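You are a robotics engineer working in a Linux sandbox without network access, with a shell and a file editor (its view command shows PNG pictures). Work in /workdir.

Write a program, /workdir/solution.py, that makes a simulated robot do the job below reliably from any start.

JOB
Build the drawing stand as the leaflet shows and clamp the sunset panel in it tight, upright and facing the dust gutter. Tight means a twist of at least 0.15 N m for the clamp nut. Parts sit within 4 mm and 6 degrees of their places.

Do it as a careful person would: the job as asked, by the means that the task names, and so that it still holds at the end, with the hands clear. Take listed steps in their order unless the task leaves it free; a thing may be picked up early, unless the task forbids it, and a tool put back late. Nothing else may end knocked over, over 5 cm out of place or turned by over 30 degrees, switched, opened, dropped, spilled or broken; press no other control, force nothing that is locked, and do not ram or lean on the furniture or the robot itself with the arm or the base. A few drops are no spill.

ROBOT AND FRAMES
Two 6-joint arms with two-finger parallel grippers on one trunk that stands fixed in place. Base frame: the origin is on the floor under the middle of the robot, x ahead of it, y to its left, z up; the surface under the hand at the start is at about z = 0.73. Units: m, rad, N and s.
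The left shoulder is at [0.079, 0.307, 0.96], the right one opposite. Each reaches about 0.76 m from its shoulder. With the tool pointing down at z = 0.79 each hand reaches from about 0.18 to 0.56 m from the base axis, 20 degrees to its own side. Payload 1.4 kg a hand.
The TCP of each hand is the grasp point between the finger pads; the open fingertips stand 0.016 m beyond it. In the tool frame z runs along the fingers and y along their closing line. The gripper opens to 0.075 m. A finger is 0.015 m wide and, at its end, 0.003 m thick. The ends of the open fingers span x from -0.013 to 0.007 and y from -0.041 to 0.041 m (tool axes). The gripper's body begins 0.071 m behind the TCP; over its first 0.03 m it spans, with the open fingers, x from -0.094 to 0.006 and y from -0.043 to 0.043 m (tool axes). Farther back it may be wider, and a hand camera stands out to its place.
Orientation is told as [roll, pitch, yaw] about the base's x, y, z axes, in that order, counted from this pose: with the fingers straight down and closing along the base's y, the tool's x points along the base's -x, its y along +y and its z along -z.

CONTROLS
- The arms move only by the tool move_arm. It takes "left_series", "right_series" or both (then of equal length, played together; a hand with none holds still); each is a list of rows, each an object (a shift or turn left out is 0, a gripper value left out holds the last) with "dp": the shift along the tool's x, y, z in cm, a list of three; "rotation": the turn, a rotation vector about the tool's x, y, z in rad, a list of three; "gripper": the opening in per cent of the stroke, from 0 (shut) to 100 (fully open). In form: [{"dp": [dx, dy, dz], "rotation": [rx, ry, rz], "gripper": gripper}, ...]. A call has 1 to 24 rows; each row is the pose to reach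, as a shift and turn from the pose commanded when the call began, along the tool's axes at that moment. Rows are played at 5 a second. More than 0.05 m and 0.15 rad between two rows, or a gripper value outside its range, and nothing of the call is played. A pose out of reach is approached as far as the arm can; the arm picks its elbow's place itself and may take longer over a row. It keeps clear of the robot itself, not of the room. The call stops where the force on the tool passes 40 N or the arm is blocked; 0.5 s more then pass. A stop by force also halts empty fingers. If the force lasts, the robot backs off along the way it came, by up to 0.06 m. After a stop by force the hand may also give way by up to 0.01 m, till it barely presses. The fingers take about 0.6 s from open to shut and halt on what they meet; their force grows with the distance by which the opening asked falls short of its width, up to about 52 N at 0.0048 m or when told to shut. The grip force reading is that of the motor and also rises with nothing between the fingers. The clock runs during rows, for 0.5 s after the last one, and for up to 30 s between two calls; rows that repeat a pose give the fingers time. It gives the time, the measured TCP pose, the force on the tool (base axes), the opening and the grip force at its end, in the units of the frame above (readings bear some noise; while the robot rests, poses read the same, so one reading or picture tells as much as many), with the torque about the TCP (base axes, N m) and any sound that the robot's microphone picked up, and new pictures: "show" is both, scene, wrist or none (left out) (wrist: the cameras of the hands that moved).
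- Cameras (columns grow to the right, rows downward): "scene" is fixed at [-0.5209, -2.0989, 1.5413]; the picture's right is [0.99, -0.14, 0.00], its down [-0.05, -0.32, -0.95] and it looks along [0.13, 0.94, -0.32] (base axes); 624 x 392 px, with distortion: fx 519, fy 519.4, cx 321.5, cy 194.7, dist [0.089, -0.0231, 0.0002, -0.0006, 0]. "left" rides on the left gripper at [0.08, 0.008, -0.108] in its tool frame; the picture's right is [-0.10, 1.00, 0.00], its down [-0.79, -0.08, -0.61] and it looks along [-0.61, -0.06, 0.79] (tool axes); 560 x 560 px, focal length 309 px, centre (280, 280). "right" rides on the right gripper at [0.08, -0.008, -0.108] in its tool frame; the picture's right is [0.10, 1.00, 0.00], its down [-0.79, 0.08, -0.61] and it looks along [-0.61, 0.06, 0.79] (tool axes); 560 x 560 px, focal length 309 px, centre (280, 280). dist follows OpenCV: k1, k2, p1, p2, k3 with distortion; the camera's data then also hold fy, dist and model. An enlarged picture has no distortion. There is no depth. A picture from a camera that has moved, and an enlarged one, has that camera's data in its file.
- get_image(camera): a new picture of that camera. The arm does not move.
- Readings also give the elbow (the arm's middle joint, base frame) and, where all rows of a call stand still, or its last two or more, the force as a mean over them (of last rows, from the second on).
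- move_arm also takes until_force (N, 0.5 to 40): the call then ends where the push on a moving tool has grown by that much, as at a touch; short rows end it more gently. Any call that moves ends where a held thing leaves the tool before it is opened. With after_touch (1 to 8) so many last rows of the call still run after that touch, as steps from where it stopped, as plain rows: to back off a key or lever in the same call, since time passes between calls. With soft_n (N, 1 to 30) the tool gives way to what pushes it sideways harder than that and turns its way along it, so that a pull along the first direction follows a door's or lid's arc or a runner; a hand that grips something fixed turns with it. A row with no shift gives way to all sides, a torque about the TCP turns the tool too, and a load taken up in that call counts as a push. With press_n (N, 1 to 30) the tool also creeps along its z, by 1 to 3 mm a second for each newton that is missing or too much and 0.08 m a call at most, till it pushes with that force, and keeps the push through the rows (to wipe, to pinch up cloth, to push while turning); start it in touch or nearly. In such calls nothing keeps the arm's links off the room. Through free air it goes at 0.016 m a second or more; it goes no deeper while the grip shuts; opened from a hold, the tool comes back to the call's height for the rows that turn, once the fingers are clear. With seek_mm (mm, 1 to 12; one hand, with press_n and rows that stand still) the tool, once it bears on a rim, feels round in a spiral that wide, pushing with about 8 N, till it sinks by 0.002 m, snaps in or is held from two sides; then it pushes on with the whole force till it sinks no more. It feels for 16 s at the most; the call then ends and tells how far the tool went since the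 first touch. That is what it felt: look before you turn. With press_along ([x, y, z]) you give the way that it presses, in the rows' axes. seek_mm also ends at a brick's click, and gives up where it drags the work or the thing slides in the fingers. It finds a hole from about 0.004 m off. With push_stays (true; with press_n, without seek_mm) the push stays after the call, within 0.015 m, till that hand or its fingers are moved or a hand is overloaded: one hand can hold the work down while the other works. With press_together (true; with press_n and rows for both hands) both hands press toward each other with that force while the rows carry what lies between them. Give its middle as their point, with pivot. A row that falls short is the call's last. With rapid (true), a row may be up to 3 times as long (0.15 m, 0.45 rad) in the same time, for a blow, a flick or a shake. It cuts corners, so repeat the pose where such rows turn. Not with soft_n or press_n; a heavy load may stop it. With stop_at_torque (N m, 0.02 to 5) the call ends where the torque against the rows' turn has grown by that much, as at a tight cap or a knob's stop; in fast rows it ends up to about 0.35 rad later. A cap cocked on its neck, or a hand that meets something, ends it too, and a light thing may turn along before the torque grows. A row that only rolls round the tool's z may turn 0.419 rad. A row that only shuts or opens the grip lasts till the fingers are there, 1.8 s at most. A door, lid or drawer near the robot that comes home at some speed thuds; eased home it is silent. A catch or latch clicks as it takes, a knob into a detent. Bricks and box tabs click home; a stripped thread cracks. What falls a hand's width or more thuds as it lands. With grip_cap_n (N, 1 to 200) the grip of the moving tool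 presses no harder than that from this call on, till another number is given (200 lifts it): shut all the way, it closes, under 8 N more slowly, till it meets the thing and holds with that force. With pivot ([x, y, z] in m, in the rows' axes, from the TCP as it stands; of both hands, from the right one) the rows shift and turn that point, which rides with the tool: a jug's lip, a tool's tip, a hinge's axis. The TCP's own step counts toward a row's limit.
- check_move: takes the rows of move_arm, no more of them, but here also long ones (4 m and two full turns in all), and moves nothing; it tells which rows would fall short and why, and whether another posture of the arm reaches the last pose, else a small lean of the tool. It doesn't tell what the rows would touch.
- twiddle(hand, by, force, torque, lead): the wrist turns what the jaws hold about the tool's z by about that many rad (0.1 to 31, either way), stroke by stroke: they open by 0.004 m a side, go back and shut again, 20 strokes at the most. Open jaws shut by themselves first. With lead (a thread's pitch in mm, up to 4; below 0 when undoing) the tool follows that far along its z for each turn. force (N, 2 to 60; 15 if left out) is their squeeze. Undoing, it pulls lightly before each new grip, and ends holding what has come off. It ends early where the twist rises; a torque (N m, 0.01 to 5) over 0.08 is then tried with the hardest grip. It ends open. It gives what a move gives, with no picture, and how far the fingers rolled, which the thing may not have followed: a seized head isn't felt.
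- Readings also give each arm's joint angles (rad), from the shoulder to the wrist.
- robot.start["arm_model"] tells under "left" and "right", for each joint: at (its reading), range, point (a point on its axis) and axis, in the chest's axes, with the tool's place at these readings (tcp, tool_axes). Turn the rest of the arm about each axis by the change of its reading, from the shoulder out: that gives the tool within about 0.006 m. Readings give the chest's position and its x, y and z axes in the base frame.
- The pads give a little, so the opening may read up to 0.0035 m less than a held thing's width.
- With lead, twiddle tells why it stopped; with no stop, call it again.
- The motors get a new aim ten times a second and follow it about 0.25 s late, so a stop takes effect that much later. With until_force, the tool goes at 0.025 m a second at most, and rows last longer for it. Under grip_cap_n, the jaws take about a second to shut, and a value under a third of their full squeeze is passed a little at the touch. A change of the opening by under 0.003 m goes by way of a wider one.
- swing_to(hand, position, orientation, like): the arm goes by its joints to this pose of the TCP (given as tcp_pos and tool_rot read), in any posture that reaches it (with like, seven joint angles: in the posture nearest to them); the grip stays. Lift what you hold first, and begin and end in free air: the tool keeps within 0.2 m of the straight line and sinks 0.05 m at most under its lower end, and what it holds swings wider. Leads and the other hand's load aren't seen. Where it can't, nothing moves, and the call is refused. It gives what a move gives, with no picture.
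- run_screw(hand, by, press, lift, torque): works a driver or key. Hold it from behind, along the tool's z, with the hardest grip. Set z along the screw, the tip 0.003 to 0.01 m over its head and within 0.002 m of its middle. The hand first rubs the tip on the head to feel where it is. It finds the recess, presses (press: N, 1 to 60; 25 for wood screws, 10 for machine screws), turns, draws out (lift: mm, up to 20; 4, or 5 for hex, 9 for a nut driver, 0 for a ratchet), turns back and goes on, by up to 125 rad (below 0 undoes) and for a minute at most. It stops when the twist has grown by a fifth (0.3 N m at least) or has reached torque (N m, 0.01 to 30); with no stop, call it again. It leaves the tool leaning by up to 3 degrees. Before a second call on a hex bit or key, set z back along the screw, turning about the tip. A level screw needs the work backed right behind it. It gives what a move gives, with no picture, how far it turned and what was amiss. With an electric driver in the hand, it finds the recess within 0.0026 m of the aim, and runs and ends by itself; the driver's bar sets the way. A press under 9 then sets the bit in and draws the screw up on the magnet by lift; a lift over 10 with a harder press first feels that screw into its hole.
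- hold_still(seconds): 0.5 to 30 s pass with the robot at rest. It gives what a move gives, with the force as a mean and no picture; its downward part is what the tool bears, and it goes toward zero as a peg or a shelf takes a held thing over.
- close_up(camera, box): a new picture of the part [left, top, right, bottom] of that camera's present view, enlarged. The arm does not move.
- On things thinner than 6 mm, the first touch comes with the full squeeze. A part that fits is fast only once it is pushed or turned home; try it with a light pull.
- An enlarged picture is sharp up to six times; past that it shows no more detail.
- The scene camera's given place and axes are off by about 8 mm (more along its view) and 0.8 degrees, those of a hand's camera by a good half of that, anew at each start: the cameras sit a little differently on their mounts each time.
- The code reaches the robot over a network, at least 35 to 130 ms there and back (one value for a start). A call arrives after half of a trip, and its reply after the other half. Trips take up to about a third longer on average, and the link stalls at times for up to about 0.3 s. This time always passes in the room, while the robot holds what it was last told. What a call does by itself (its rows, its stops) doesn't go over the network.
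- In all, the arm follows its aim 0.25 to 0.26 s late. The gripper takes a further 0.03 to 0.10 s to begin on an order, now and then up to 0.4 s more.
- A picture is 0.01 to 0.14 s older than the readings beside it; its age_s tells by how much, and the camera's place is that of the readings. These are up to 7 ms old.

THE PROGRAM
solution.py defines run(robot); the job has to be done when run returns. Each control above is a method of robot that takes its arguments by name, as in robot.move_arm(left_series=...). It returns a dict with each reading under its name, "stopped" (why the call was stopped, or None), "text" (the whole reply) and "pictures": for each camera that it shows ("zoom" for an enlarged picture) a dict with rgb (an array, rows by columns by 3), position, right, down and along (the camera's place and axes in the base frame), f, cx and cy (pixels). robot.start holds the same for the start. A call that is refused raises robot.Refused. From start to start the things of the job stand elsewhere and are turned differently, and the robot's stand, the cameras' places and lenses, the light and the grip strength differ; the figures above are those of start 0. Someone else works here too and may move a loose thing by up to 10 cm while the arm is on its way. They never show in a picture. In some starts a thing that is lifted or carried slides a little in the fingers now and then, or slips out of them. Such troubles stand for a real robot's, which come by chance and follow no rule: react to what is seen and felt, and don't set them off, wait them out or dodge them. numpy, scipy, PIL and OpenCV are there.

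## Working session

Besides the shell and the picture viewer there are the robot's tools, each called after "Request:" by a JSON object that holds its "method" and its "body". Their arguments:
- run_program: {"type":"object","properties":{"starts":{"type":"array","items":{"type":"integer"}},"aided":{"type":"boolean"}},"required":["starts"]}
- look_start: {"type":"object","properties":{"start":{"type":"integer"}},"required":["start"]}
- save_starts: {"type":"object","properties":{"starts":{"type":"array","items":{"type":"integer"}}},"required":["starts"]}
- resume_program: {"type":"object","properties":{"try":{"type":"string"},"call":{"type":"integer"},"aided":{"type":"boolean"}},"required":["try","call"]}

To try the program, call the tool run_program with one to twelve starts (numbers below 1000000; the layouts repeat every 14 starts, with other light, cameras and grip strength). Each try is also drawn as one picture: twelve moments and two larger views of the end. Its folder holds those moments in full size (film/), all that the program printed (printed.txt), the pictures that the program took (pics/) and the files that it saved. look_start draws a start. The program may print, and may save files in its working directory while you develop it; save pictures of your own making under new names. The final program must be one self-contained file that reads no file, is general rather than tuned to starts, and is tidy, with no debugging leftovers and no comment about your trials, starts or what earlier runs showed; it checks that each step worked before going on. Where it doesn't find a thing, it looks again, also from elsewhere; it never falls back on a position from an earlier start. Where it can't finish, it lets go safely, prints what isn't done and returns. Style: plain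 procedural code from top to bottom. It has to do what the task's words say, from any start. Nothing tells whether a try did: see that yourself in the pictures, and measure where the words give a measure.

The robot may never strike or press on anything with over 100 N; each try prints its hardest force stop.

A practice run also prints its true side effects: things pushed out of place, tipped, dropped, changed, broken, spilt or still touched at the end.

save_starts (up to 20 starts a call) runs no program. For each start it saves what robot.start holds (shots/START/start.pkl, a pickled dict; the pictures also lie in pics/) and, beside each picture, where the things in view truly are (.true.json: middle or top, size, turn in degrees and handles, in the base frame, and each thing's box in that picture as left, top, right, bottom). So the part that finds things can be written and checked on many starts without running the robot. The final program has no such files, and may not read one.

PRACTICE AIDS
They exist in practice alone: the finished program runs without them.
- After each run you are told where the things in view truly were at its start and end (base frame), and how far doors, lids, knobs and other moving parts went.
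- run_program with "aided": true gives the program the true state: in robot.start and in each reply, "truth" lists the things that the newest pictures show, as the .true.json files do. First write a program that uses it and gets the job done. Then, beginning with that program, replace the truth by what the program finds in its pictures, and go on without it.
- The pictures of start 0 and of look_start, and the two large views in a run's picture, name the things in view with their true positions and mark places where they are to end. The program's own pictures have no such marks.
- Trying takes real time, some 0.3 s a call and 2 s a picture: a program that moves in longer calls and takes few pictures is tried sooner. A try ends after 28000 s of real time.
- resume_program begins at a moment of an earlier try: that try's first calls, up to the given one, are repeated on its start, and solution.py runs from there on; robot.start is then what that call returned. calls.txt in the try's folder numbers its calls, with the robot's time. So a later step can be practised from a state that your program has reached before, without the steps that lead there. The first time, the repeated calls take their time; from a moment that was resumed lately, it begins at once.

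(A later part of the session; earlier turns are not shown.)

```bash
cd /workdir; cat src/p8_build.py src/p9_fit.py src/q1_nut.py src/q2_job.py
```

```text
# ---------------------------------------------------------------- the stand

def building_site(w):
    """On the table before the drawing board, the gutter's recess towards the robot: there the hands reach every step."""
    board = place_of(w.things["board"])
    edge = board[:3, 3] + board[:3, 0] * (-0.1 - board[1, 3]) / board[1, 0]
    return shift(min(edge[0] - 0.072, 0.325), -0.1, TABLE_Z) @ turn(Z, heading(board))


def peg_grip(base_pose, peg, yaw, tilt):
    """Tool poses that pinch one of the base's pegs (-1 or 1) with the fingertips."""
    spot = base_pose @ shift(0.08 * peg, 0.005, 0.0375)
    return spot @ turn(Z, yaw) @ turn(Y, -tilt) @ DOWN @ shift(-0.001 - 0.003 * tilt, 0, -0.0105)


def on_site(w):
    base, board = w.things["base"], w.things["board"]
    off = untwist(inv(building_site(w)) @ base.pose)
    return norm(off[:2]) < 0.02 and abs(off[5]) < 0.12 and outline_gap(base, base.pose[None], board.pose, board.shape.bounds) > 0


def carry_way(w, A, B):
    """The base's poses as it is lifted at A, carried no higher than the other parts demand, and lowered at B."""
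    balls, around = thing_balls(w.things["base"]), solids(w, ["base"])
    balls[:, 2] = np.minimum(balls[:, 2], 0.03)
    for height in (0.757, 0.78, 0.8):
        over = [shift(*T[:2, 3], height) @ turn(Z, heading(T)) for T in (A, B)]
        if gap_to(moved_balls(between(*over, 30), balls), around).min() > 0.012:
            return np.array([A, over[0], *between(*over, 5), B])
    return None


def plan_carry(w, start, goal):
    """How to carry the base: the way, the cost, and for each hand its peg, its yaws along the way and its tilt."""
    best, way = SimpleNamespace(cost=np.inf), carry_way(w, start, goal)
    yaw, roll, tilt = (v.ravel() for v in np.meshgrid(np.arange(18) * PI / 9, (-1.2, -0.6, 0, 0.6, 1.2), (0, 0.25, 0.5, 0.7)))
    yaws = yaw + np.array([0, 0, 0.2, 0.4, 0.6, 0.8, 1, 1])[:, None] * roll
    for left_peg in (-1, 1):
        if way is None or (way[:, 1, 0] * left_peg).min() < -0.45:
            continue
        options = []
        for hand in w.hands:
            tools = peg_grip(way[:, None], left_peg * hand.side, yaws, tilt)
            costs = reach_cost(hand, *tools, shift(z=0.03) @ tools[0], shift(z=0.04) @ tools[-1]) + 0.3 * abs(roll) + 1.5 * tilt
            costs = touch_cost(w, hand, costs, np.full(len(costs), 0.02), ["base"], *tools[[0, 1, 3, 5, 7]])
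            cheapest = np.argsort(costs)[:25]
            balls = arm_balls(hand, reach(hand, tools[:, cheapest])[0], 0)[..., :-len(finger_balls(0)), :]
            options.append((cheapest, costs[cheapest], balls))
        (lefts, left_costs, left_balls), (rights, right_costs, right_balls) = options
        gap = np.min([gap_between(a[:, None], b) for a, b in zip(left_balls, right_balls)], 0)
        total = left_costs[:, None] + right_costs + np.where(gap > ARMS_GAP, 60 * np.maximum(0.04 - gap, 0), np.inf)
        i, j = np.unravel_index(total.argmin(), total.shape)
        cost = total[i, j] + 15 * (way[1, 2, 3] - TABLE_Z)
        if cost < best.cost:
            holds = [(left_peg * hand.side, yaws[:, k], tilt[k]) for hand, k in zip(w.hands, (lefts[i], rights[j]))]
            best = SimpleNamespace(cost=cost, way=way, holds=holds)
    return best


def plan_base_move(w):
    """The carry to the building site or, where the hands have to take a new hold, to a stop on the way there."""
    base, site = w.things["base"], building_site(w)
    best = plan_carry(w, base.pose, site)
    if best.cost < 3.5:
        return best
    x, y, yaw = (v.ravel() for v in np.meshgrid(np.arange(0.32, 0.45, 0.03), np.arange(-0.08, 0.1, 0.04), np.arange(24) * PI / 12))
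    stops = rested(w, base, shift(x, y, TABLE_Z) @ turn(Z, yaw))
    turns = abs(wrap(yaw - [[heading(base.pose)], [heading(site)]]))
    order = np.argsort(10 * np.hypot(x - 0.33, y) + (turns ** 2).sum(0) + w.random.random(len(x)))
    for count, stop in enumerate(stops[order][free_room(w, base, stops[order]) > 0.012][:120]):
        if count > 12 and best.cost < 4 + 0.05 * count:
            break
        first = plan_carry(w, base.pose, stop)
        if first.cost + 1 < best.cost:
            first.cost += 0.5 + plan_carry(w, stop, site).cost
            best = min(best, first, key=lambda carry: carry.cost)
    if not np.isfinite(best.cost):
        raise Failed("the hands cannot bring the base to the building site")
    return best


def move_both(w, poses, pace, opening=None):
    """Take both tools together, in straight pieces, through their lists of poses."""
    poses = [[aimed_pose(hand), *way] for hand, way in zip(w.hands, poses)]
    rows = [[], []]
    for k in range(1, len(poses[0])):
        steps = np.array([untwist(inv(way[k - 1]) @ way[k]) for way in poses])
        count = int(max(norm(steps[:, :3], axis=1).max(), norm(steps[:, 3:], axis=1).max() / 5) / pace) + 1
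        for own, hand, way in zip(rows, w.hands, poses):
            own += list(postures_for(hand, between(way[k - 1], way[k], count)))
    return play(w, list(zip(w.hands, rows)), opening)


def unwind(w, tools):
    """Fingers that have rolled round the pegs hold the base askew: roll them back till the pegs are where these tool poses have them."""
    pegs = frame((tools @ shift(0.001, 0, 0.0105))[:, :3, 3])
    for _ in range(3):
        lags = [heading(tool_pose(hand) @ inv(T)) for hand, T in zip(w.hands, tools)]
        if max(map(abs, lags)) < 0.02:
            break
        tools = pegs @ turn(Z, 1.3 * np.array(lags)) @ inv(pegs) @ tools
        move_both(w, tools[:, None], 0.006)
    return tools


def carry_base(w, carry):
    """Pinch a peg of the base with each hand and carry it. If a peg slips out, put it down there and then."""
    base, goal = w.things["base"], carry.way[-1]

    def grips(way):
        return np.array([peg_grip(way, peg, yaws, tilt) for peg, yaws, tilt in carry.holds])

    for hand in w.hands:
        park(w, hand)
    for hand, tools in zip(w.hands, grips(base.pose)):
        travel(w, hand, postures_for(hand, shift(z=0.03) @ tools[0]), 0.03)
    add_doubt(w, base, NUDGED)
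    if not all([look(w, hand, base) for hand in w.hands]):
        raise Failed("the base is not where it was")
    ways = grips(np.array([base.pose, *carry.way[1:-1], shift(z=0.003 + 0.04 * norm(goal[:2, 2])) @ goal]))
    stopped = move_both(w, ways[:, :1], 0.006) or move_both(w, ways[:, :1], 0.006, 0)
    for stage, pace in ((slice(1, 2), 0.008), (slice(2, -1), 0.015)):
        stopped = stopped or min(hand.width for hand in w.hands) < 0.001 or move_both(w, ways[:, stage], pace)
    tools = np.array([tool_pose(hand) for hand in w.hands])
    if stopped:
        tools[:, 2, 3] = np.minimum(tools[:, 2, 3], ways[:, 0, 2, 3] + 0.006)
    else:
        tools = frame((ways[:, -1] - ways[:, -2])[:, :3, 3]) @ unwind(w, ways[:, -2])
    move_both(w, tools[:, None], 0.003)
    move_both(w, [[tool_pose(hand)] for hand in w.hands], 0.006)
    move_both(w, [[aimed_pose(hand)] for hand in w.hands], 0.006, 0.03)
    move_both(w, shift(z=0.04) @ tools[:, None], 0.015)
    if stopped:
        goal = carry.way[norm(ways[0][:, :2, 3] - tools[0, :2, 3], axis=1).argmin()]
        assume(w, base, None, shift(*goal[:2, 3], BOARD_Z) @ turn(Z, heading(goal)), [0.02, 0.02, 0.005, 0.05, 0.05, 0.2])
        raise Failed("the hands lost their hold on the base")
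    assume(w, base, None, goal, [0.004, 0.004, 0.003, 0.04, 0.04, 0.04])
    if not any([look(w, hand, base) for hand in w.hands]):
        raise Failed("the base did not arrive")
    if on_site(w):
        flat = shift(*base.pose[:2, 3], TABLE_Z) @ turn(Z, heading(base.pose))
        assume(w, base, None, flat, [0.002, 0.002, 0.0005, 0.002, 0.002, 0.01])


def place_base(w):
    """One move towards having the base on the building site: a part out of its way, or the base itself."""
    base, site = w.things["base"], building_site(w)
    for thing in known(w):
        if thing.kind in GRIPS and outline_gap(base, site[None], place_of(thing), thing.shape.bounds) < 0.012:
            move = plan_move(w, thing)
            take(w, thing, move)
            put_down(w, thing, move.goal)
            return
    carry_base(w, plan_base_move(w))


# ---------------------------------------------------------------- fitting the parts

def joint(parent, seat, entry, clear=20):
    """A part's seat on its parent, how far above it the two first meet, and how much higher it hangs clear (mm)."""
    return SimpleNamespace(parent=parent, seat=frame(np.array(seat) * MM), entry=entry * MM, hover=(entry + clear) * MM)


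def filled_in(*stages):
    """Columns of numbers that run evenly from stage to stage. Each stage begins with the number of its row."""
    rows, *columns = np.transpose(stages)
    return np.array([np.interp(np.arange(rows[-1] + 1), rows, column) for column in columns])


JOINTS = {"post 1": joint("base", (-70, 40, 105), 20),
          "post 2": joint("base", (70, 40, 105), 20),
          "ledge": joint("base", (0, 12, 30), 14),
          "gutter": joint("base", (0, -35, 25.2), 4.8),
          "rail": joint("base", (0, 40, 180), 20, 28),
          "panel": joint("ledge", (0, 10, 8.5), 15.5),
          "clamp": joint("rail", (0, -7.6, 10), 25, 35),
          "nut": joint("rail", (0, 0, 38), 9, 25)}
# Ways into a seat: how far the leading point is drawn towards the hand, sways to and fro, and is over the rim (mm);
# how far the part leans to the front (rad), and how hard it is pushed down (N).
# The panel's leading corner sways until it catches in the groove, and is then drawn to the groove's end.
STRAIGHT_IN = filled_in((0, 0, 0, 2.5, 0, 0), (4, 0, 0, -0.2, 0, 0.8), (9, 0, 0, -0.8, 0, 2), (19, 0, 0, -1.5, 0, 2),
                        (23, 0, 0, -4, 0, 1.6))
CORNER_FIRST = filled_in((0, -4, 0, 4.5, 0.14, 0), (2, -4, 5.5, 4, 0.14, 0), (56, -4, 5.5, -2.5, 0.14, 0),
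                         (60, -4, 0, -3.5, 0.05, 0), (68, 4, 0, -4, 0, 0), (71, 4, 0, -5, 0, 1))
PANEL_SLANT = 0.08
SEATED = np.array([0.0004, 0.0004, 0.0002, 0.003, 0.003, 0.006])


def parent_of(w, thing):
    return w.things[JOINTS[thing.name].parent]


def seat_of(w, thing):
    """Where the thing belongs in its parent's frame, turned (if it is symmetric) the way nearest to how it is now."""
    seats = JOINTS[thing.name].seat @ SYMMETRIES[thing.kind]
    return seats[norm(untwist(inv(place_of(thing)) @ place_of(parent_of(w, thing)) @ seats)[:, 3:], axis=1).argmin()]


def meeting_points(thing, seat):
    """Points, in the thing's frame, where it meets its parent: the lowest, if it comes aslant."""
    if thing.kind in ("clamp", "nut"):
        return apply(inv(seat), JOINTS["nut"].seat[:3, 3] + 0.008 * np.array([[1, 0, 0], [-1, 0, 0]]))
    heights = corners(thing, seat)[:, 2]
    return corners(thing, np.eye(4))[heights < heights.min() + 0.001]


def seat_miss(w, thing, seat):
    """How far these points are from their places, in the parent's axes."""
    points = meeting_points(thing, seat)
    return apply(inv(place_of(parent_of(w, thing))) @ place_of(thing), points) - apply(seat, points)


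def above_seat(w, thing, seat, height, front=0.0):
    """The tool pose that holds the thing this high above its seat."""
    return place_of(parent_of(w, thing)) @ shift(0, -front, height) @ seat @ inv(thing.pose)


def mouth(thing, seat):
    """The middle of where the thing first meets its parent, in the parent's frame."""
    return apply(seat, meeting_points(thing, seat)).mean(0) + [0, 0, JOINTS[thing.name].entry]


def watch_joint(w, hand, thing):
    """Bring a free hand's camera to where it sees the thing meet the stand."""
    parent = parent_of(w, thing)
    mates = [w.things["post 1"], w.things["post 2"]] if thing.kind == "rail" else [parent]
    return go_to_see(w, hand, apply(place_of(parent), mouth(thing, JOINTS[thing.name].seat))[0], [thing, *mates])


def look_from_both(w, hand, thing):
    """Look at the thing and the stand with the hand that fits it and, enlarged, with the other one."""
    parent, base = parent_of(w, thing), w.things["base"]
    around = apply(place_of(parent), mouth(thing, JOINTS[thing.name].seat) + 0.06 * np.r_[np.eye(3), -np.eye(3)])
    seen = [look(w, hand, thing, parent, base),
            look(w, other_hand(w, hand), thing, parent, base, zoom_on=np.r_[corners(thing), around])]
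    return any(seen) and min(parent.trust, base.trust) > 0


def bring_over_seat(w, thing, seat):
    hand, fit = thing.carrier, JOINTS[thing.name]
    front = 0.04 if thing.kind in ("ledge", "panel") else 0
    travel(w, hand, postures_for(hand, above_seat(w, thing, seat, fit.hover, front)))
    loosen(w, thing, 0.3)
    allow_for_nudges(w)
    look(w, hand, thing, w.things["base"])
    glide(w, hand, above_seat(w, thing, seat, fit.hover - 0.008), 0.008, True)
    watch_joint(w, other_hand(w, hand), thing)
    look_from_both(w, hand, thing)


def line_up(w, thing, seat, start):
    """Look and correct until the thing hangs at `start`, in its parent's frame."""
    hand = thing.carrier
    for _ in range(4):
        points = apply(thing.pose, meeting_points(thing, seat))
        settle(w, hand, above_seat(w, thing, start, 0), points, 0.0008)
        loosen(w, thing, 0.04)
        seen = look_from_both(w, hand, thing)
        if seen and abs(apply(tool_pose(hand) - above_seat(w, thing, start, 0), points)).max() < 0.0013:
            return
        if not seen:
            watch_joint(w, other_hand(w, hand), thing)
    if not seen:
        w.things["base"].trust = min(w.things["base"].trust, parent_of(w, thing).trust)
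        raise Failed(f"the pictures do not show the {thing.name} over its seat")


def enter(w, thing, seat):
    """Line a part up over its seat and feel the way past the rim."""
    hand, point = thing.carrier, meeting_points(thing, seat).mean(0)
    drawn, sway, height, lean, push = CORNER_FIRST if thing.kind == "panel" else STRAIGHT_IN
    way = shift(gripped_end(hand, thing) * drawn * MM, -sway * (np.sin(np.arange(len(sway)) * PI / 4) + 0.25) * MM, height * MM)
    way = way @ frame(mouth(thing, seat)) @ turn(X, lean) @ frame(rotation=seat[:3, :3]) @ frame(-point)
    line_up(w, thing, seat, way[0])
    press_through(w, hand, bearing(hand, above_seat(w, thing, way, 0), apply(thing.pose, point)[0], push))


def has_entered(w, thing, seat):
    miss = seat_miss(w, thing, seat)
    return miss[:, 2].mean() < JOINTS[thing.name].entry - 0.0012 and abs(miss[:, :2]).max() < 0.007


def slide_home(w, thing, seat):
    """Slide a part down in short steps until it stops."""
    hand, point = thing.carrier, apply(thing.pose, meeting_points(thing, seat)).mean(0)
    relax(w, hand)
    while True:
        x, y, height = seat_miss(w, thing, seat).mean(0)
        heights = np.linspace(height, max(height - 0.005, min(height, 0) - 0.001), 5)
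        press_through(w, hand, bearing(hand, above_seat(w, thing, shift(0.8 * x, 0.8 * y) @ seat, heights), point, 1.5))
        say('slide', seat_miss(w, thing, seat).ravel() * 1e3)
        if heights[-1] < 0 or seat_miss(w, thing, seat)[:, 2].mean() > height - 0.0025:
            return


def allow_for_nudges(w):
    """The stand may have been shifted on the table, and its parts within their play."""
    add_doubt(w, w.things["base"], 0.5 * NUDGED)
    for part in known(w):
        if part.sits:
            add_doubt(w, part, SEATED * ([3, 3, 1, 3, 2, 1] if part.kind in ("post", "rail") else 1))


def look_at_joint(w, thing):
    """Look again after a push."""
    loosen(w, thing, 0.15)
    allow_for_nudges(w)
    look_from_both(w, thing.carrier, thing)


def aslant(thing, seat):
    """How a part comes down into its seat. The panel leads with its gripped corner; the groove then guides the rest."""
    if thing.kind != "panel":
        return seat
    end = gripped_end(thing.carrier, thing)
    corner = shift(end * thing.shape.bounds[0, 1])
    return seat @ corner @ turn(Y, end * PANEL_SLANT) @ inv(corner)


def put_into_seat(w, thing, seat):
    """Lower a part into its seat. Where it sticks on the rim, lift it and aim a little to the other side."""
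    hand, slanted, offset = thing.carrier, aslant(thing, seat), np.zeros(2)
    for count in range(7):
        enter(w, thing, shift(*offset) @ slanted)
        say('lowered', seat_miss(w, thing, slanted).ravel() * 1e3)
        if not has_entered(w, thing, slanted):
            look_at_joint(w, thing)
            say('stuck', seat_miss(w, thing, slanted).ravel() * 1e3)
        if has_entered(w, thing, slanted) and slanted is not seat:
            slide_home(w, thing, slanted)
        for near_enough in (0.0022, 0.003, 0.004):
            if has_entered(w, thing, slanted):
                slide_home(w, thing, seat)
                look_at_joint(w, thing)
                say('home', seat_miss(w, thing, seat).ravel() * 1e3)
                if seat_miss(w, thing, seat)[:, 2].max() < near_enough:
                    return
        offset = np.clip(offset - seat_miss(w, thing, slanted)[:, :2].mean(0), -0.003, 0.003) / 2 + w.random.normal(0, 0.0005, 2)
        offset[0] *= thing.kind != "panel"
        relax(w, hand)
        rise = max(JOINTS[thing.name].entry - seat_miss(w, thing, seat)[:, 2].min(), 0) + 0.005
        press_through(w, hand, postures_for(hand, shift(z=np.linspace(0, rise, 8)) @ tool_pose(hand)))
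        if count % 2:
            watch_joint(w, other_hand(w, hand), thing)
    raise Failed(f"the {thing.name} does not go into its seat")


def ease_gutter_in(w, gutter, seat):
    """Let the light gutter find its shallow recess by its own weight.

    It is set down a little behind and beside its place, nudged forward by a finger, and drawn along to the recess's end.
    """
    hand, base, held = gutter.carrier, w.things["base"], inv(gutter.pose)
    beside, loose = -gripped_end(hand, gutter) * seat[0, 0], GRIPS["gutter"].widths[0] + 0.004

    def move(*stages):
        x, y, z = filled_in(*stages) * MM
        press_through(w, hand, joints_for(hand, place_of(base) @ shift(beside * x, y, z) @ seat @ held)[0])

    line_up(w, gutter, seat, shift(0.006 * beside, 0.002, 0.0075) @ seat)
    move((0, 6, 2, 7.5), (3, 6, 2, 4.5))
    assume(w, gutter, base, place_of(base) @ seat, JUST_PUT)
    set_grip(w, hand, loose)
    move((0, 6, 2, 4.5), (2, 6, 0, 2), (9, 6, -7, 2), (11, 6, -7, 2), (15, 6, -0.5, 2))
    set_grip(w, hand, 0)
    move((0, 6, -0.5, 2), (9, -6.5, 0, 2), (11, -6.5, 0, 2))
    relax(w, hand)
    set_grip(w, hand, loose)
    move((0, -1, 0, 2), (4, -1, 5, 2), (10, -1, -5, 2), (14, -1, 0, 2))


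def fit_part(w, thing, seat):
    """Put a held part into its seat and let go."""
    hand, parent = thing.carrier, parent_of(w, thing)
    bring_over_seat(w, thing, seat)
    if thing.kind == "gutter":
        ease_gutter_in(w, thing, seat)
    else:
        put_into_seat(w, thing, seat)
    doubt = [0.003, 0.002, 0.0015, 0.05, 0.015, 0.015] if thing.kind == "gutter" else 4 * SEATED
    assume(w, thing, parent, place_of(parent) @ JOINTS[thing.name].seat, doubt)
    let_go(w, hand, thing)


def seems_seated(w, thing):
    miss = seat_miss(w, thing, seat_of(w, thing))
    return abs(miss).max() < 0.008 and miss[:, 2].max() < (0.0024 if thing.kind == "gutter" else 0.004)


def check_seat(w, thing):
    """Look, if need be from several places, whether a part that was let go sits where it belongs."""
    hand = last_holder(w, thing)
    allow_for_nudges(w)
    for count in range(3):
        if count:
            watch_joint(w, other_hand(w, hand), thing)
        seen = look_from_both(w, hand, thing)
        say('released', seen, seat_miss(w, thing, seat_of(w, thing)).ravel() * 1e3)
        if seems_seated(w, thing) and (seen or count and thing.trust > 0.3):
            thing.sits = True
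            for part in (w.things[name] for name in JOINTS if w.things[name].sits):
                lean = [1, 1, 1, 15, 15, 1] if part.kind == "panel" else 1
                assume(w, part, part.carrier, place_of(part.carrier) @ JOINTS[part.name].seat, lean * SEATED, place_of(part))
            return
    assume(w, thing, None, place_of(thing), JUST_PUT)
    raise Failed(f"the {thing.name} did not stay in its seat")


def add_part(w, thing):
    """One move towards having a part in its seat: to where it can be gripped better, or into the seat itself."""
    fit, parent = JOINTS[thing.name], place_of(parent_of(w, thing))
    if not is_hand(thing.carrier):
        move = plan_move(w, thing, parent @ fit.seat, fit.hover)
        thing.seat = inv(parent) @ move.goal
        take(w, thing, move)
        if not move.final:
            put_down(w, thing, move.goal)
            return
    fit_part(w, thing, thing.seat)


# ---------------------------------------------------------------- tightening the nut

NUT_HOME = shift(z=0.032)
THREAD_LEAD = 0.001 / (2 * PI)
ROLL = 1.6
TIGHT = 0.33


def nut_height(w):
    return (w.things["nut"].pose - NUT_HOME)[2, 3]


def nut_grips(hand, foot, rolls):
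    """Tool poses that pinch the nut from above and follow it down its thread as they roll."""
    outward = math.atan2(*(foot - hand.shoulder[:3, 3])[1::-1])
    return frame(foot) @ shift(z=0.0195 - THREAD_LEAD * (ROLL - rolls)) @ turn(Z, outward + rolls) @ DOWN @ shift(-0.001)


def twist_felt(w, hand):
    """The twist on the nut by the lesser of two signs: how far the wrist's roll lags its aim, and the torque reading."""
    lag = (aimed_joints(hand) - hand.joints)[5]
    return min(9.7 * (lag - 0.006), w.reading[hand.name + "_moment"][2] + 0.05)


def turn_nut(w, hand, foot):
    """Turn the pinched nut through one stroke, in shorter steps as it comes home. Gives the twist at the end."""
    roll, felt, near = ROLL, 0.0, nut_height(w) < 0.0016
    while roll > -ROLL and felt < TIGHT:
        step = min(0.12 if felt > 0.14 else 0.32 if near else 0.8, roll + ROLL + 0.001)
        rolls = np.linspace(roll, roll - step, 7)[1:]
        stopped = play(w, [(hand, bearing(hand, nut_grips(hand, foot, rolls), np.zeros(3), 1))])
        roll, felt = roll - step, twist_felt(w, hand)
        if stopped:
            break
    say('stroke', '%.2f %.2f h %.1f' % (roll, felt, nut_height(w) * 1e3))
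    if felt > 0.14:
        ease = (aimed_joints(hand) - hand.joints)[5] + 0.06 * felt
        play(w, [(hand, aimed_joints(hand) - np.outer([0.5, 1], ease * np.eye(6)[5]))])
    return felt


def tighten(w):
    """Screw the nut down, stroke by stroke, until it is home and takes about twice the twist that the job asks."""
    nut, rail, rolls = w.things["nut"], w.things["rail"], np.linspace(-ROLL, ROLL, 9)
    hand = max(w.hands, key=lambda hand: reach(hand, nut_grips(hand, place_of(nut)[:3, 3], rolls))[2].min())
    park(w, other_hand(w, hand))
    travel(w, hand, postures_for(hand, shift(z=0.018) @ nut_grips(hand, place_of(nut)[:3, 3], rolls[-1])), 0.04)
    for _ in range(24):
        add_doubt(w, nut, [0.0001, 0.0001, 0.0005, 0.001, 0.001, 0.001])
        add_doubt(w, w.things["base"], 0.3 * NUDGED)
        look(w, hand, nut, w.things["clamp"])
        if nut.trust < 0:
            raise Failed("the nut is not on its stud")
        foot = place_of(nut)[:3, 3]
        glide(w, hand, nut_grips(hand, foot, rolls[-1]), 0.008, True)
        set_grip(w, hand, 0)
        gripped = abs(hand.width - 0.0255) < 0.003
        felt = turn_nut(w, hand, foot) if gripped else 0.0
        set_grip(w, hand, 0.04)
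        if felt >= TIGHT or not gripped:
            break
        nut.pose = shift(z=-np.clip(nut_height(w), 0, 2 * ROLL * THREAD_LEAD)) @ nut.pose
        back = postures_for(hand, nut_grips(hand, foot, rolls))
        go_through(w, hand, back[back[:, 5] < hand.joints[5]], 0.045)
    glide(w, hand, shift(z=0.018) @ tool_pose(hand), 0.01)
    if felt < TIGHT or nut_height(w) > 0.0025:
        raise Failed("the nut does not come home tight")
    w.nut_twist = felt


# ---------------------------------------------------------------- the job

MOST_TROUBLES = 16


def loose_parts(w):
    """The parts that are not known to sit in their seats, in the leaflet's order."""
    return [w.things[name] for name in JOINTS if not w.things[name].sits]


def next_move(w):
    """Do the next thing that the job needs."""
    loose = loose_parts(w)
    if any(thing.carrier is None and thing.trust <= 0 for thing in w.things.values()):
        survey(w)
    elif loose and loose[0].carrier is parent_of(w, loose[0]):
        check_seat(w, loose[0])
    elif len(loose) == len(JOINTS) and not on_site(w):
        place_base(w)
    elif loose:
        add_part(w, loose[0])
    else:
        tighten(w)


def empty_hands(w):
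    for hand in w.hands:
        if held_by(w, hand):
            put_aside(w, held_by(w, hand))
        elif hand.width < 0.003:
            set_grip(w, hand, 0.01)


def attempt(step, w, *arguments):
    """Do a step and tell whether it went well."""
    try:
        step(w, *arguments)
    except (Failed, w.robot.Refused, np.linalg.LinAlgError) as trouble:
        print("Trouble:", trouble)
        return False
    return True


def run(robot):
    w, troubles = new_world(robot), 0
    while w.nut_twist < TIGHT and troubles < MOST_TROUBLES:
        if not attempt(next_move, w):
            troubles += 1
            if w.things["base"].trust > 0 and not is_hand(w.things["panel"].carrier):
                attempt(empty_hands, w)
            troubles += 0 if attempt(survey, w) else 3
    attempt(empty_hands, w)
    for hand in w.hands:
        attempt(park, w, hand)
    if w.nut_twist >= TIGHT:
        print(f"The stand is built and the panel is clamped; the nut took {w.nut_twist:.2f} N m.")
    else:
        print("Not done:", *(f"the {part.name} is not in its place;" for part in loose_parts(w)), "the nut is not tight.")
```

```bash
cd /workdir; cat src/p2_models.py src/p6_look.py; cat dev/common.py dev/e1.py
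```

```text
# ---------------------------------------------------------------- shapes of the things (mm)
# An edge sample is a point, its edge's direction, for the outline of a round thing the signed radius, and a weight:
# the edges on which a thing stands blur into its shadow and count for little.

def line(a, b, count):
    a, b = np.array(a, float), np.array(b, float)
    t = np.arange(1, count + 1)[:, None] / (count + 1)
    return np.c_[a + t * (b - a), np.tile((b - a) / norm(b - a), (count, 1)), 0 * t, 0 * t + (0.15 if a[2] == b[2] == 0 else 1)]


def rectangle(x0, x1, y0, y1, z, nx, ny):
    return np.vstack([line((x0, y, z), (x1, y, z), nx) for y in (y0, y1)]
                     + [line((x, y0, z), (x, y1, z), ny) for x in (x0, x1)])


def cuboid(box, nx, ny, nz):
    return np.vstack([rectangle(*box[:4], z, nx, ny) for z in box[4:]]
                     + [line((x, y, box[4]), (x, y, box[5]), nz) for x in box[:2] for y in box[2:4]])


def circle(x, y, z, radius, count):
    a = np.arange(count) * 2 * PI / count
    return np.c_[x + radius * np.cos(a), y + radius * np.sin(a), z + 0 * a, -np.sin(a), np.cos(a), 0 * a, 0 * a, 1 + 0 * a]


def rod(x, y, z0, z1, radius, count):
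    return np.vstack([line((x, y, z0), (x, y, z1), count) + [0, 0, 0, 0, 0, 0, r, 0] for r in (-radius, radius)])


def carve(box, pockets):
    """Boxes that fill a box but for its pockets (x0, x1, y0, y1, floor)."""
    xs = sorted({*box[0:2], *(v for p in pockets for v in p[0:2])})
    ys = sorted({*box[2:4], *(v for p in pockets for v in p[2:4])})
    boxes = []
    for y0, y1 in zip(ys, ys[1:]):
        for x0, x1 in zip(xs, xs[1:]):
            top = min([box[5]] + [p[4] for p in pockets if p[0] <= x0 < p[1] and p[2] <= y0 < p[3]])
            if boxes and boxes[-1][1:] == [x0, y0, y1, box[4], top]:
                boxes[-1][1] = x1
            elif top > box[4]:
                boxes.append([x0, x1, y0, y1, box[4], top])
    return boxes


def shape(edges, boxes):
    boxes = np.array(boxes, float).reshape(-1, 3, 2) * MM
    return SimpleNamespace(edges=np.vstack(edges) * [MM, MM, MM, 1, 1, 1, MM, 1], boxes=boxes,
                           bounds=np.c_[boxes[:, :, 0].min(0), boxes[:, :, 1].max(0)])


def base_shape():
    body, recess = [-120, 120, -65, 65, 0, 30], [-101.2, 101.2, -53.2, -16.8, 25.5]
    mortises = [[x - 9.5, x + 9.5, 34.5, 45.5, 8] for x in (-70, 70)]
    edges = [cuboid(body, 30, 18, 5), rectangle(*recess[:4], 30, 24, 6), rectangle(*recess, 12, 3)]
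    edges += [rectangle(*m[:4], 30, 7, 5) for m in mortises] + [rod(x, 5, 30, 40, 3, 4) for x in (-80, 80)]
    return shape(edges, carve(body, mortises + [recess]) + [[x - 2, x + 2, 3, 7, 30, 44] for x in (-80, 80)])


def post_shape():
    body = [-12.85, 12.85, -8.9, 8.9, -75, 75]
    edges = [cuboid(body, 7, 5, 24)]
    for s in (-1, 1):
        edges += [line((x, y, 75 * s), (x, y, 93.5 * s), 5) for x in (-9, 9) for y in (-5, 5)]
        edges.append(rectangle(-7.5, 7.5, -3.5, 3.5, 95 * s, 5, 2))
    return shape(edges, [body, [-9, 9, -5, 5, -93.5, 93.5], [-7.5, 7.5, -3.5, 3.5, -95, 95]])


def ledge_shape():
    body, groove = [-100, 100, -18, 18, 0, 24], [-92.2, 92.2, 6.45, 13.55, 8.5]
    edges = [cuboid(body, 28, 8, 5), rectangle(*groove[:4], 24, 26, 2)]
    return shape(edges + [circle(x, -7, 24, 3.6, 12) for x in (-80, 80)], carve(body, [groove]))


def gutter_shape():
    body = [-99.5, 99.5, -16.5, 16.5, 0, 19.5]
    return shape([cuboid(body, 36, 8, 4), rectangle(-97.7, 97.7, -14.3, 14.3, 2, 14, 8)], carve(body, [[-98.5, 98.5, -15.5, 15.5, 2]]))


def rail_shape():
    body, mortises = [-95, 95, -11, 11, 0, 22], [[x - 9.5, x + 9.5, -5.5, 5.5, 0] for x in (-70, 70)]
    edges = [cuboid(body, 30, 6, 6), rod(0, 0, 22, 45, 3, 8)] + [rectangle(*m[:4], 22, 6, 4) for m in mortises]
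    return shape(edges, carve(body, mortises) + [[-2, 2, -2, 2, 22, 47]])


def panel_shape():
    body, picture_sides = [-90, 90, -3, 3, 0, 163], [line((x, -3, 1), (x, -3, 162), 30) for x in (-88.3, 88.3)]
    return shape([cuboid(body, 30, 0, 30)] + picture_sides, [body])


def clamp_shape():
    plate = [-25, 25, -26.5, 26.5, 12, 22]
    edges = [rectangle(*plate[:4], 22, 14, 14), rectangle(*plate[:4], 0, 14, 0), circle(0, 7.6, 22, 3.7, 14)]
    edges += [line((x, y, 0), (x, y, 22), 6) for x in plate[:2] for y in plate[2:4]]
    edges += [line((x, -10, 12), (x, 18, 12), 8) for x in plate[:2]]
    return shape(edges, [plate, [-25, 25, -26.5, -23.5, 0, 12], [-25, 25, 21.5, 26.5, 0, 12]])


def nut_shape():
    edges = [circle(0, 0, 14, 13.2, 24), circle(0, 0, 14, 4.2, 12), circle(0, 0, 4, 13.5, 24), circle(0, 0, 0, 9.2, 16),
             rod(0, 0, 4, 14, 13.7, 4)]
    corners = 12.8 * np.exp(1j * np.radians([15, 30, 45, 60, 75]))
    return shape(edges, [[-c.real, c.real, -c.imag, c.imag, 4, 14] for c in corners] + [[-8, 8, -4, 4, 0, 4], [-4, 4, -8, 8, 0, 4]])


def block_shape():
    body = [-70, 70, -35, 35, 0, 28]
    return shape([cuboid(body, 24, 12, 6)], carve(body, [[-70, 70, -3.5, 3.5, 8]]))


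def board_shape():
    """Only the near half of the drawing board is used; its frame lies in the middle of its front edge."""
    edges = [line((-370, 0, z), (370, 0, z), 80) for z in (0, 9)] + [line((x, 0, 9), (x, 260, 9), 30) for x in (-370, 370)]
    return shape(edges, [[-370, 370, 0, 490, 0, 9]])


FINGER_Z = np.array([16, 11, 5, -3, -11, -22, -35, -47, -60])
FINGER_BACK = np.interp(-FINGER_Z, [-16, -5, 37, 52], [-5, -15.5, -54, -94])
FINGER_THICK = np.interp(-FINGER_Z, [-16, -7, 0, 11, 47], [3, 4.4, 5.5, 7.5, 22])


def finger_edges(width):
    """The outline of both fingers as their camera sees it, in the tool's frame."""
    half, edges = width / 2 / MM, []
    for s in (-1, 1):
        edges += [line((5.3, s * (half + 4.4), 6.8), (5.5, s * (half + 7.45), -11.2), 8),
                  line((5.5, s * (half + 7.45), -11.2), (5.9, s * (half + 22.2), -47.2), 16),
                  line((6.7, s * (half + 0.5), 13.55), (6.7, s * (half + 2.5), 13.55), 4),
                  line((-15.45, s * half, 4.8), (-53.85, s * (half + 2.6), -37.2), 20)]
    return np.vstack(edges) * [MM, MM, MM, 1, 1, 1, MM, 1]


def gripper_boxes(width):
    half, boxes = width / 2 / MM, [[-94, 6, -60, 60, -88, -60]]
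    for k, s in itertools.product(range(1, len(FINGER_Z)), (-1, 1)):
        boxes.append([FINGER_BACK[k], 7, *sorted((s * half, s * (half + FINGER_THICK[k]))), FINGER_Z[k], FINGER_Z[k - 1]])
    return np.array(boxes).reshape(-1, 3, 2) * MM


SHAPES = {"base": base_shape(), "post 1": post_shape(), "post 2": post_shape(), "ledge": ledge_shape(),
          "gutter": gutter_shape(), "rail": rail_shape(), "panel": panel_shape(), "clamp": clamp_shape(),
          "nut": nut_shape(), "block": block_shape(), "board": board_shape()}
# The turns that leave a thing as it was, and how the things rest that do not lie on their underside.
SYMMETRIES = {kind: turn(Z, np.arange(count) * 2 * PI / count) for kind, count in
              dict(base=1, ledge=1, gutter=2, rail=2, panel=1, clamp=1, nut=24, block=2, board=1).items()}
SYMMETRIES["post"] = np.array([np.eye(4), turn(X, PI), turn(Y, PI), turn(Z, PI)])
RESTING = {"post": shift(z=0.009) @ turn(X, PI / 2), "panel": shift(z=0.008)}


# ---------------------------------------------------------------- looking

def take_view(w, hand, zoom_on=None):
    """A new picture, enlarged round the given points of the room if they fill only a small part of it."""
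    picture = None
    if zoom_on is not None:
        lens = w.robot.start["pictures"][hand.name]
        size, seen = len(lens["rgb"]), apply(inv(camera_pose(hand)), zoom_on)
        uv = lens["f"] * seen[:, :2] / np.maximum(seen[:, 2:], 0.01) + [lens["cx"], lens["cy"]]
        side = int(max(np.ptp(uv, axis=0).max() + 50, 160))
        if side < 0.8 * size:
            left, top = np.clip((uv.min(0) + uv.max(0) - side) / 2, 0, size - side).astype(int).tolist()
            picture = w.robot.close_up(camera=hand.name, box=[left, top, left + side, top + side])["pictures"]["zoom"]
    picture = picture or w.robot.get_image(camera=hand.name)["pictures"][hand.name]
    note_joints(w, hand, solve_chain(hand.shoulder, picture_pose(picture) @ inv(hand.given_mount))[0])
    return new_view(w, hand, picture)


def loosen(w, thing, scale=1.0):
    """Allow for the thing having slid in the fingers, or having been pushed where it stands."""
    if is_hand(thing.carrier):
        add_doubt(w, thing, scale * np.array([0.006, 0.0015, 0.006, 0.03, 0.15, 0.03]), tool_pose(thing.carrier))
    else:
        add_doubt(w, thing, scale * np.array([0.01, 0.01, 0.002, 0.02, 0.02, 0.08]))


def witness(thing, fit, par=0.42):
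    """How much one fit speaks for the thing being there, or against it."""
    return (fit.merit - par) * min(2 * fit.count / len(thing.shape.edges), 1)


def search_wider(w, view, thing, fit, stand_seen):
    """Look for a thing that fits badly farther from where it should be. Gives the better of the two fits.

    A part of the stand has moved with all of it, unless the stand was clearly seen in its place.
    """
    cov, base = w.cov.copy(), w.things["base"]
    if thing is base and stand_seen:
        return fit
    if thing.sits and stand_seen:
        loosen(w, thing, 0.4)
    else:
        loosen(w, base if thing.sits else thing)
    wider = fit_thing(w, view, thing)
    if wider and wider.share > (0.7 if thing.sits else 0.55) and wider.merit > fit.merit + 0.03:
        return wider
    w.cov = cov
    return fit


def follow_things(w, view, wanted=()):
    """Fit all known things in a view, the surest first. Gives the fits, with `good` set on those learnt from."""
    def sureness(thing):
        points = visible_edges(view, thing.shape, as_seen(w, view.hand, thing)[0], [])[0]
        return len(points) / (1e-6 + w.cov.diagonal()[thing.at:thing.at + 6] @ [1, 1, 1, 0.01, 0.01, 0.01]) ** 0.25

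    fits, stand_seen = {}, False
    for thing in sorted(known(w), key=sureness, reverse=True):
        fit = fit_thing(w, view, thing)
        if fit and fit.count >= 25:
            if thing.name in wanted and (fit.share < 0.65 or fit.support < 0.4 or fit.surprise > 25):
                fit = search_wider(w, view, thing, fit, stand_seen)
            fits[thing.name] = fit
            thing.trust = np.clip(thing.trust + witness(thing, fit, 0.22 if thing.kind == "gutter" else 0.36), -FULL_TRUST, FULL_TRUST)
            fit.good = fit.share > 0.55 and fit.support > 0.25 and fit.surprise < (35 if thing.name in wanted else 18)
            if fit.good:
                learn(w, fit)
                stand_seen |= (thing.sits or thing.kind == "base") and fit.share > 0.75 and fit.count > 60
    return fits


def look(w, hand, thing, *also, zoom_on=None):
    """Take a picture and learn from it, above all about these things. Tells whether it showed the first."""
    fits = follow_things(w, take_view(w, hand, zoom_on), [wanted.name for wanted in (thing, *also)])
    return thing.name in fits and fits[thing.name].good


def corners(thing, T=None):
    return apply(place_of(thing) if T is None else T, np.array(list(itertools.product(*thing.shape.bounds))))


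def middle(thing):
    return corners(thing).mean(0)


def doubt_left(w, hand, joints, spot, things):
    """How unsure the things' places near a spot would still be after a picture from this posture."""
    lens, present = w.robot.start["pictures"][hand.name], hand.joints
    view = SimpleNamespace(f=lens["f"], centre=np.array([lens["cx"], lens["cy"]]), size=len(lens["rgb"]))
    hand.joints, variance = joints, 0
    for thing in things:
        T, information = inv(camera_pose(hand)) @ place_of(thing), np.diag(np.repeat([0.003, 0.01], 3) ** -2.0)
        points, along = visible_edges(view, thing.shape, T, sight_blockers(w, hand, thing))
        if len(points) >= 35:
            J = edge_jacobian(view, T, points, edge_normals(view, T, points, along)[1])
            J = np.sqrt(edge_weights(J, along))[:, None] * J @ adjoint(inv(place_of(thing)) @ frame(spot))
            information += J.T @ J
        variance += inv(information).diagonal()[:3].sum()
    hand.joints = present
    return math.sqrt(variance)


def go_to_see(w, hand, spot, things):
    """Bring a camera to where it sees the things near a spot well. Tells whether there was such a place."""
    side, rise, roll, nearness, dip = w.random.uniform([-PI, 0.1, -1.3, 2.2, 0.1], [PI, 1.45, 1.3, 6, 0.5], (6000, 5)).T
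    cameras = frame(spot) @ turn(Z, side) @ turn(X, PI / 2 + rise) @ turn(Z, roll) @ shift(z=-1 / nearness)
    tools = cameras @ turn(X, -dip) @ inv(hand.mount)
    joints = joints_for(hand, tools[reach(hand, tools)[2] > 0.08])[0]
    joints = joints[clearance(w, hand, joints) > 0.03][:70]
    for posture in sorted(joints, key=lambda posture: doubt_left(w, hand, posture, spot, things))[:3]:
        try:
            travel(w, hand, posture)
            return True
        except Failed:
            continue
    return False


def look_from_afar(w, hand, thing):
    """Go and look at a thing with a free hand, and withdraw again. Tells whether it was there."""
    seen = go_to_see(w, hand, middle(thing), [thing]) and look(w, hand, thing)
    park(w, hand)
    return seen


import glob,pickle,sys,time,json,copy
import numpy as np
np.set_printoptions(precision=2,suppress=True,linewidth=170)
for f in sorted(glob.glob('/workdir/src/[pq][0-9]*.py')): exec(compile(open(f).read(),f,'exec'))
from mont import mont
def true_pose(t):
    n=t['name'];c=np.array(t['centre']);yaw=np.radians(t['yaw'])
    if n=='stand post': return frame(c)@turn(Z,yaw)@turn(X,PI/2)
    T=frame(c)@turn(Z,yaw)@shift(z=-t['size'][2]/2)
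    if n=='drawing board': T=T@shift(y=-.245);T[2,3]=.73
    return T
NAMES={'stand base':'base','head rail':'rail','grooved ledge':'ledge','dust gutter':'gutter','sunset panel':'panel','panel clamp':'clamp','clamp nut':'nut','slotted block':'block','drawing board':'board'}
def truth_poses(truth):
    out={};k=1
    for t in truth:
        if t['name']=='stand post': out['post %d'%k]=true_pose(t);k+=1
        elif t['name'] in NAMES: out[NAMES[t['name']]]=true_pose(t)
    P=out['panel'].copy()
    P[2,3]=.739;out.setdefault('block',P@shift(y=-.002));P=P.copy();P[2,3]=.73;out.setdefault('board',P@shift(-.2,.023-.245))
    return out
def survey(s):
    return pickle.load(open(glob.glob('/workdir/runs/01[01]_start%d/log.pkl'%s)[0],'rb'))
def overlay(w,view,z=2,things=None,box=None):
    im=cv2.resize(view.picture['rgb'],None,fx=z,fy=z,interpolation=cv2.INTER_CUBIC)
    for t in things or known(w):
        T=as_seen(w,view.hand,t)[0];P,A=visible_edges(view,t.shape,T,sight_blockers(w,view.hand,t))
        for a in project(view,apply(T,P)): cv2.circle(im,tuple((((a+.5)*z-.5)*16).astype(int)),14,(0,0,255),-1,cv2.LINE_AA,4)
    if box is not None: im=im[max(0,box[1]*z):box[3]*z,max(0,box[0]*z):box[2]*z]
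    return im
def ck(run,tag):
    d,start,n=pickle.load(open(glob.glob('/workdir/runs/%s*'%run)[0]+'/ck_%s.pkl'%tag,'rb'));w=SimpleNamespace(**pickle.loads(d));w.robot=SimpleNamespace(start=start)
    if run<'042': old(w)
    for t in w.things.values(): t.shape=SHAPES[t.name]
    return w
def old(w):
    d=np.mean([TRIM@h.zero-(h.root-h.shoulder@ROOT_OFFSET)[:3,3] for h in w.hands],0)*[1,1,0]
    for h in w.hands: h.root=frame(d-TRIM@h.zero)@h.root
    for t in w.things.values(): t.grips_tried=[];t.seat=None
    for t in known(w):
        if t.carrier is None: t.pose=frame(d)@t.pose
def world(s):
    w=pickle.load(open('/workdir/tmp/w%d.pkl'%s,'rb'));old(w)
    for t in w.things.values(): t.shape=SHAPES[t.name]
    w.robot=SimpleNamespace(start={'pictures':{k:dict(f=309,cx=280,cy=280,rgb=np.zeros((560,560,3))) for k in('left','right')}})
    return w
def built(w,upto):
    T=w.things;T['base'].pose=building_site(w)
    for n in JOINTS:
        if n==upto: break
        T[n].carrier=parent_of(w,T[n]);T[n].pose=JOINTS[n].seat
    return w
def experiment(robot): real_run(Proxy(robot))
```

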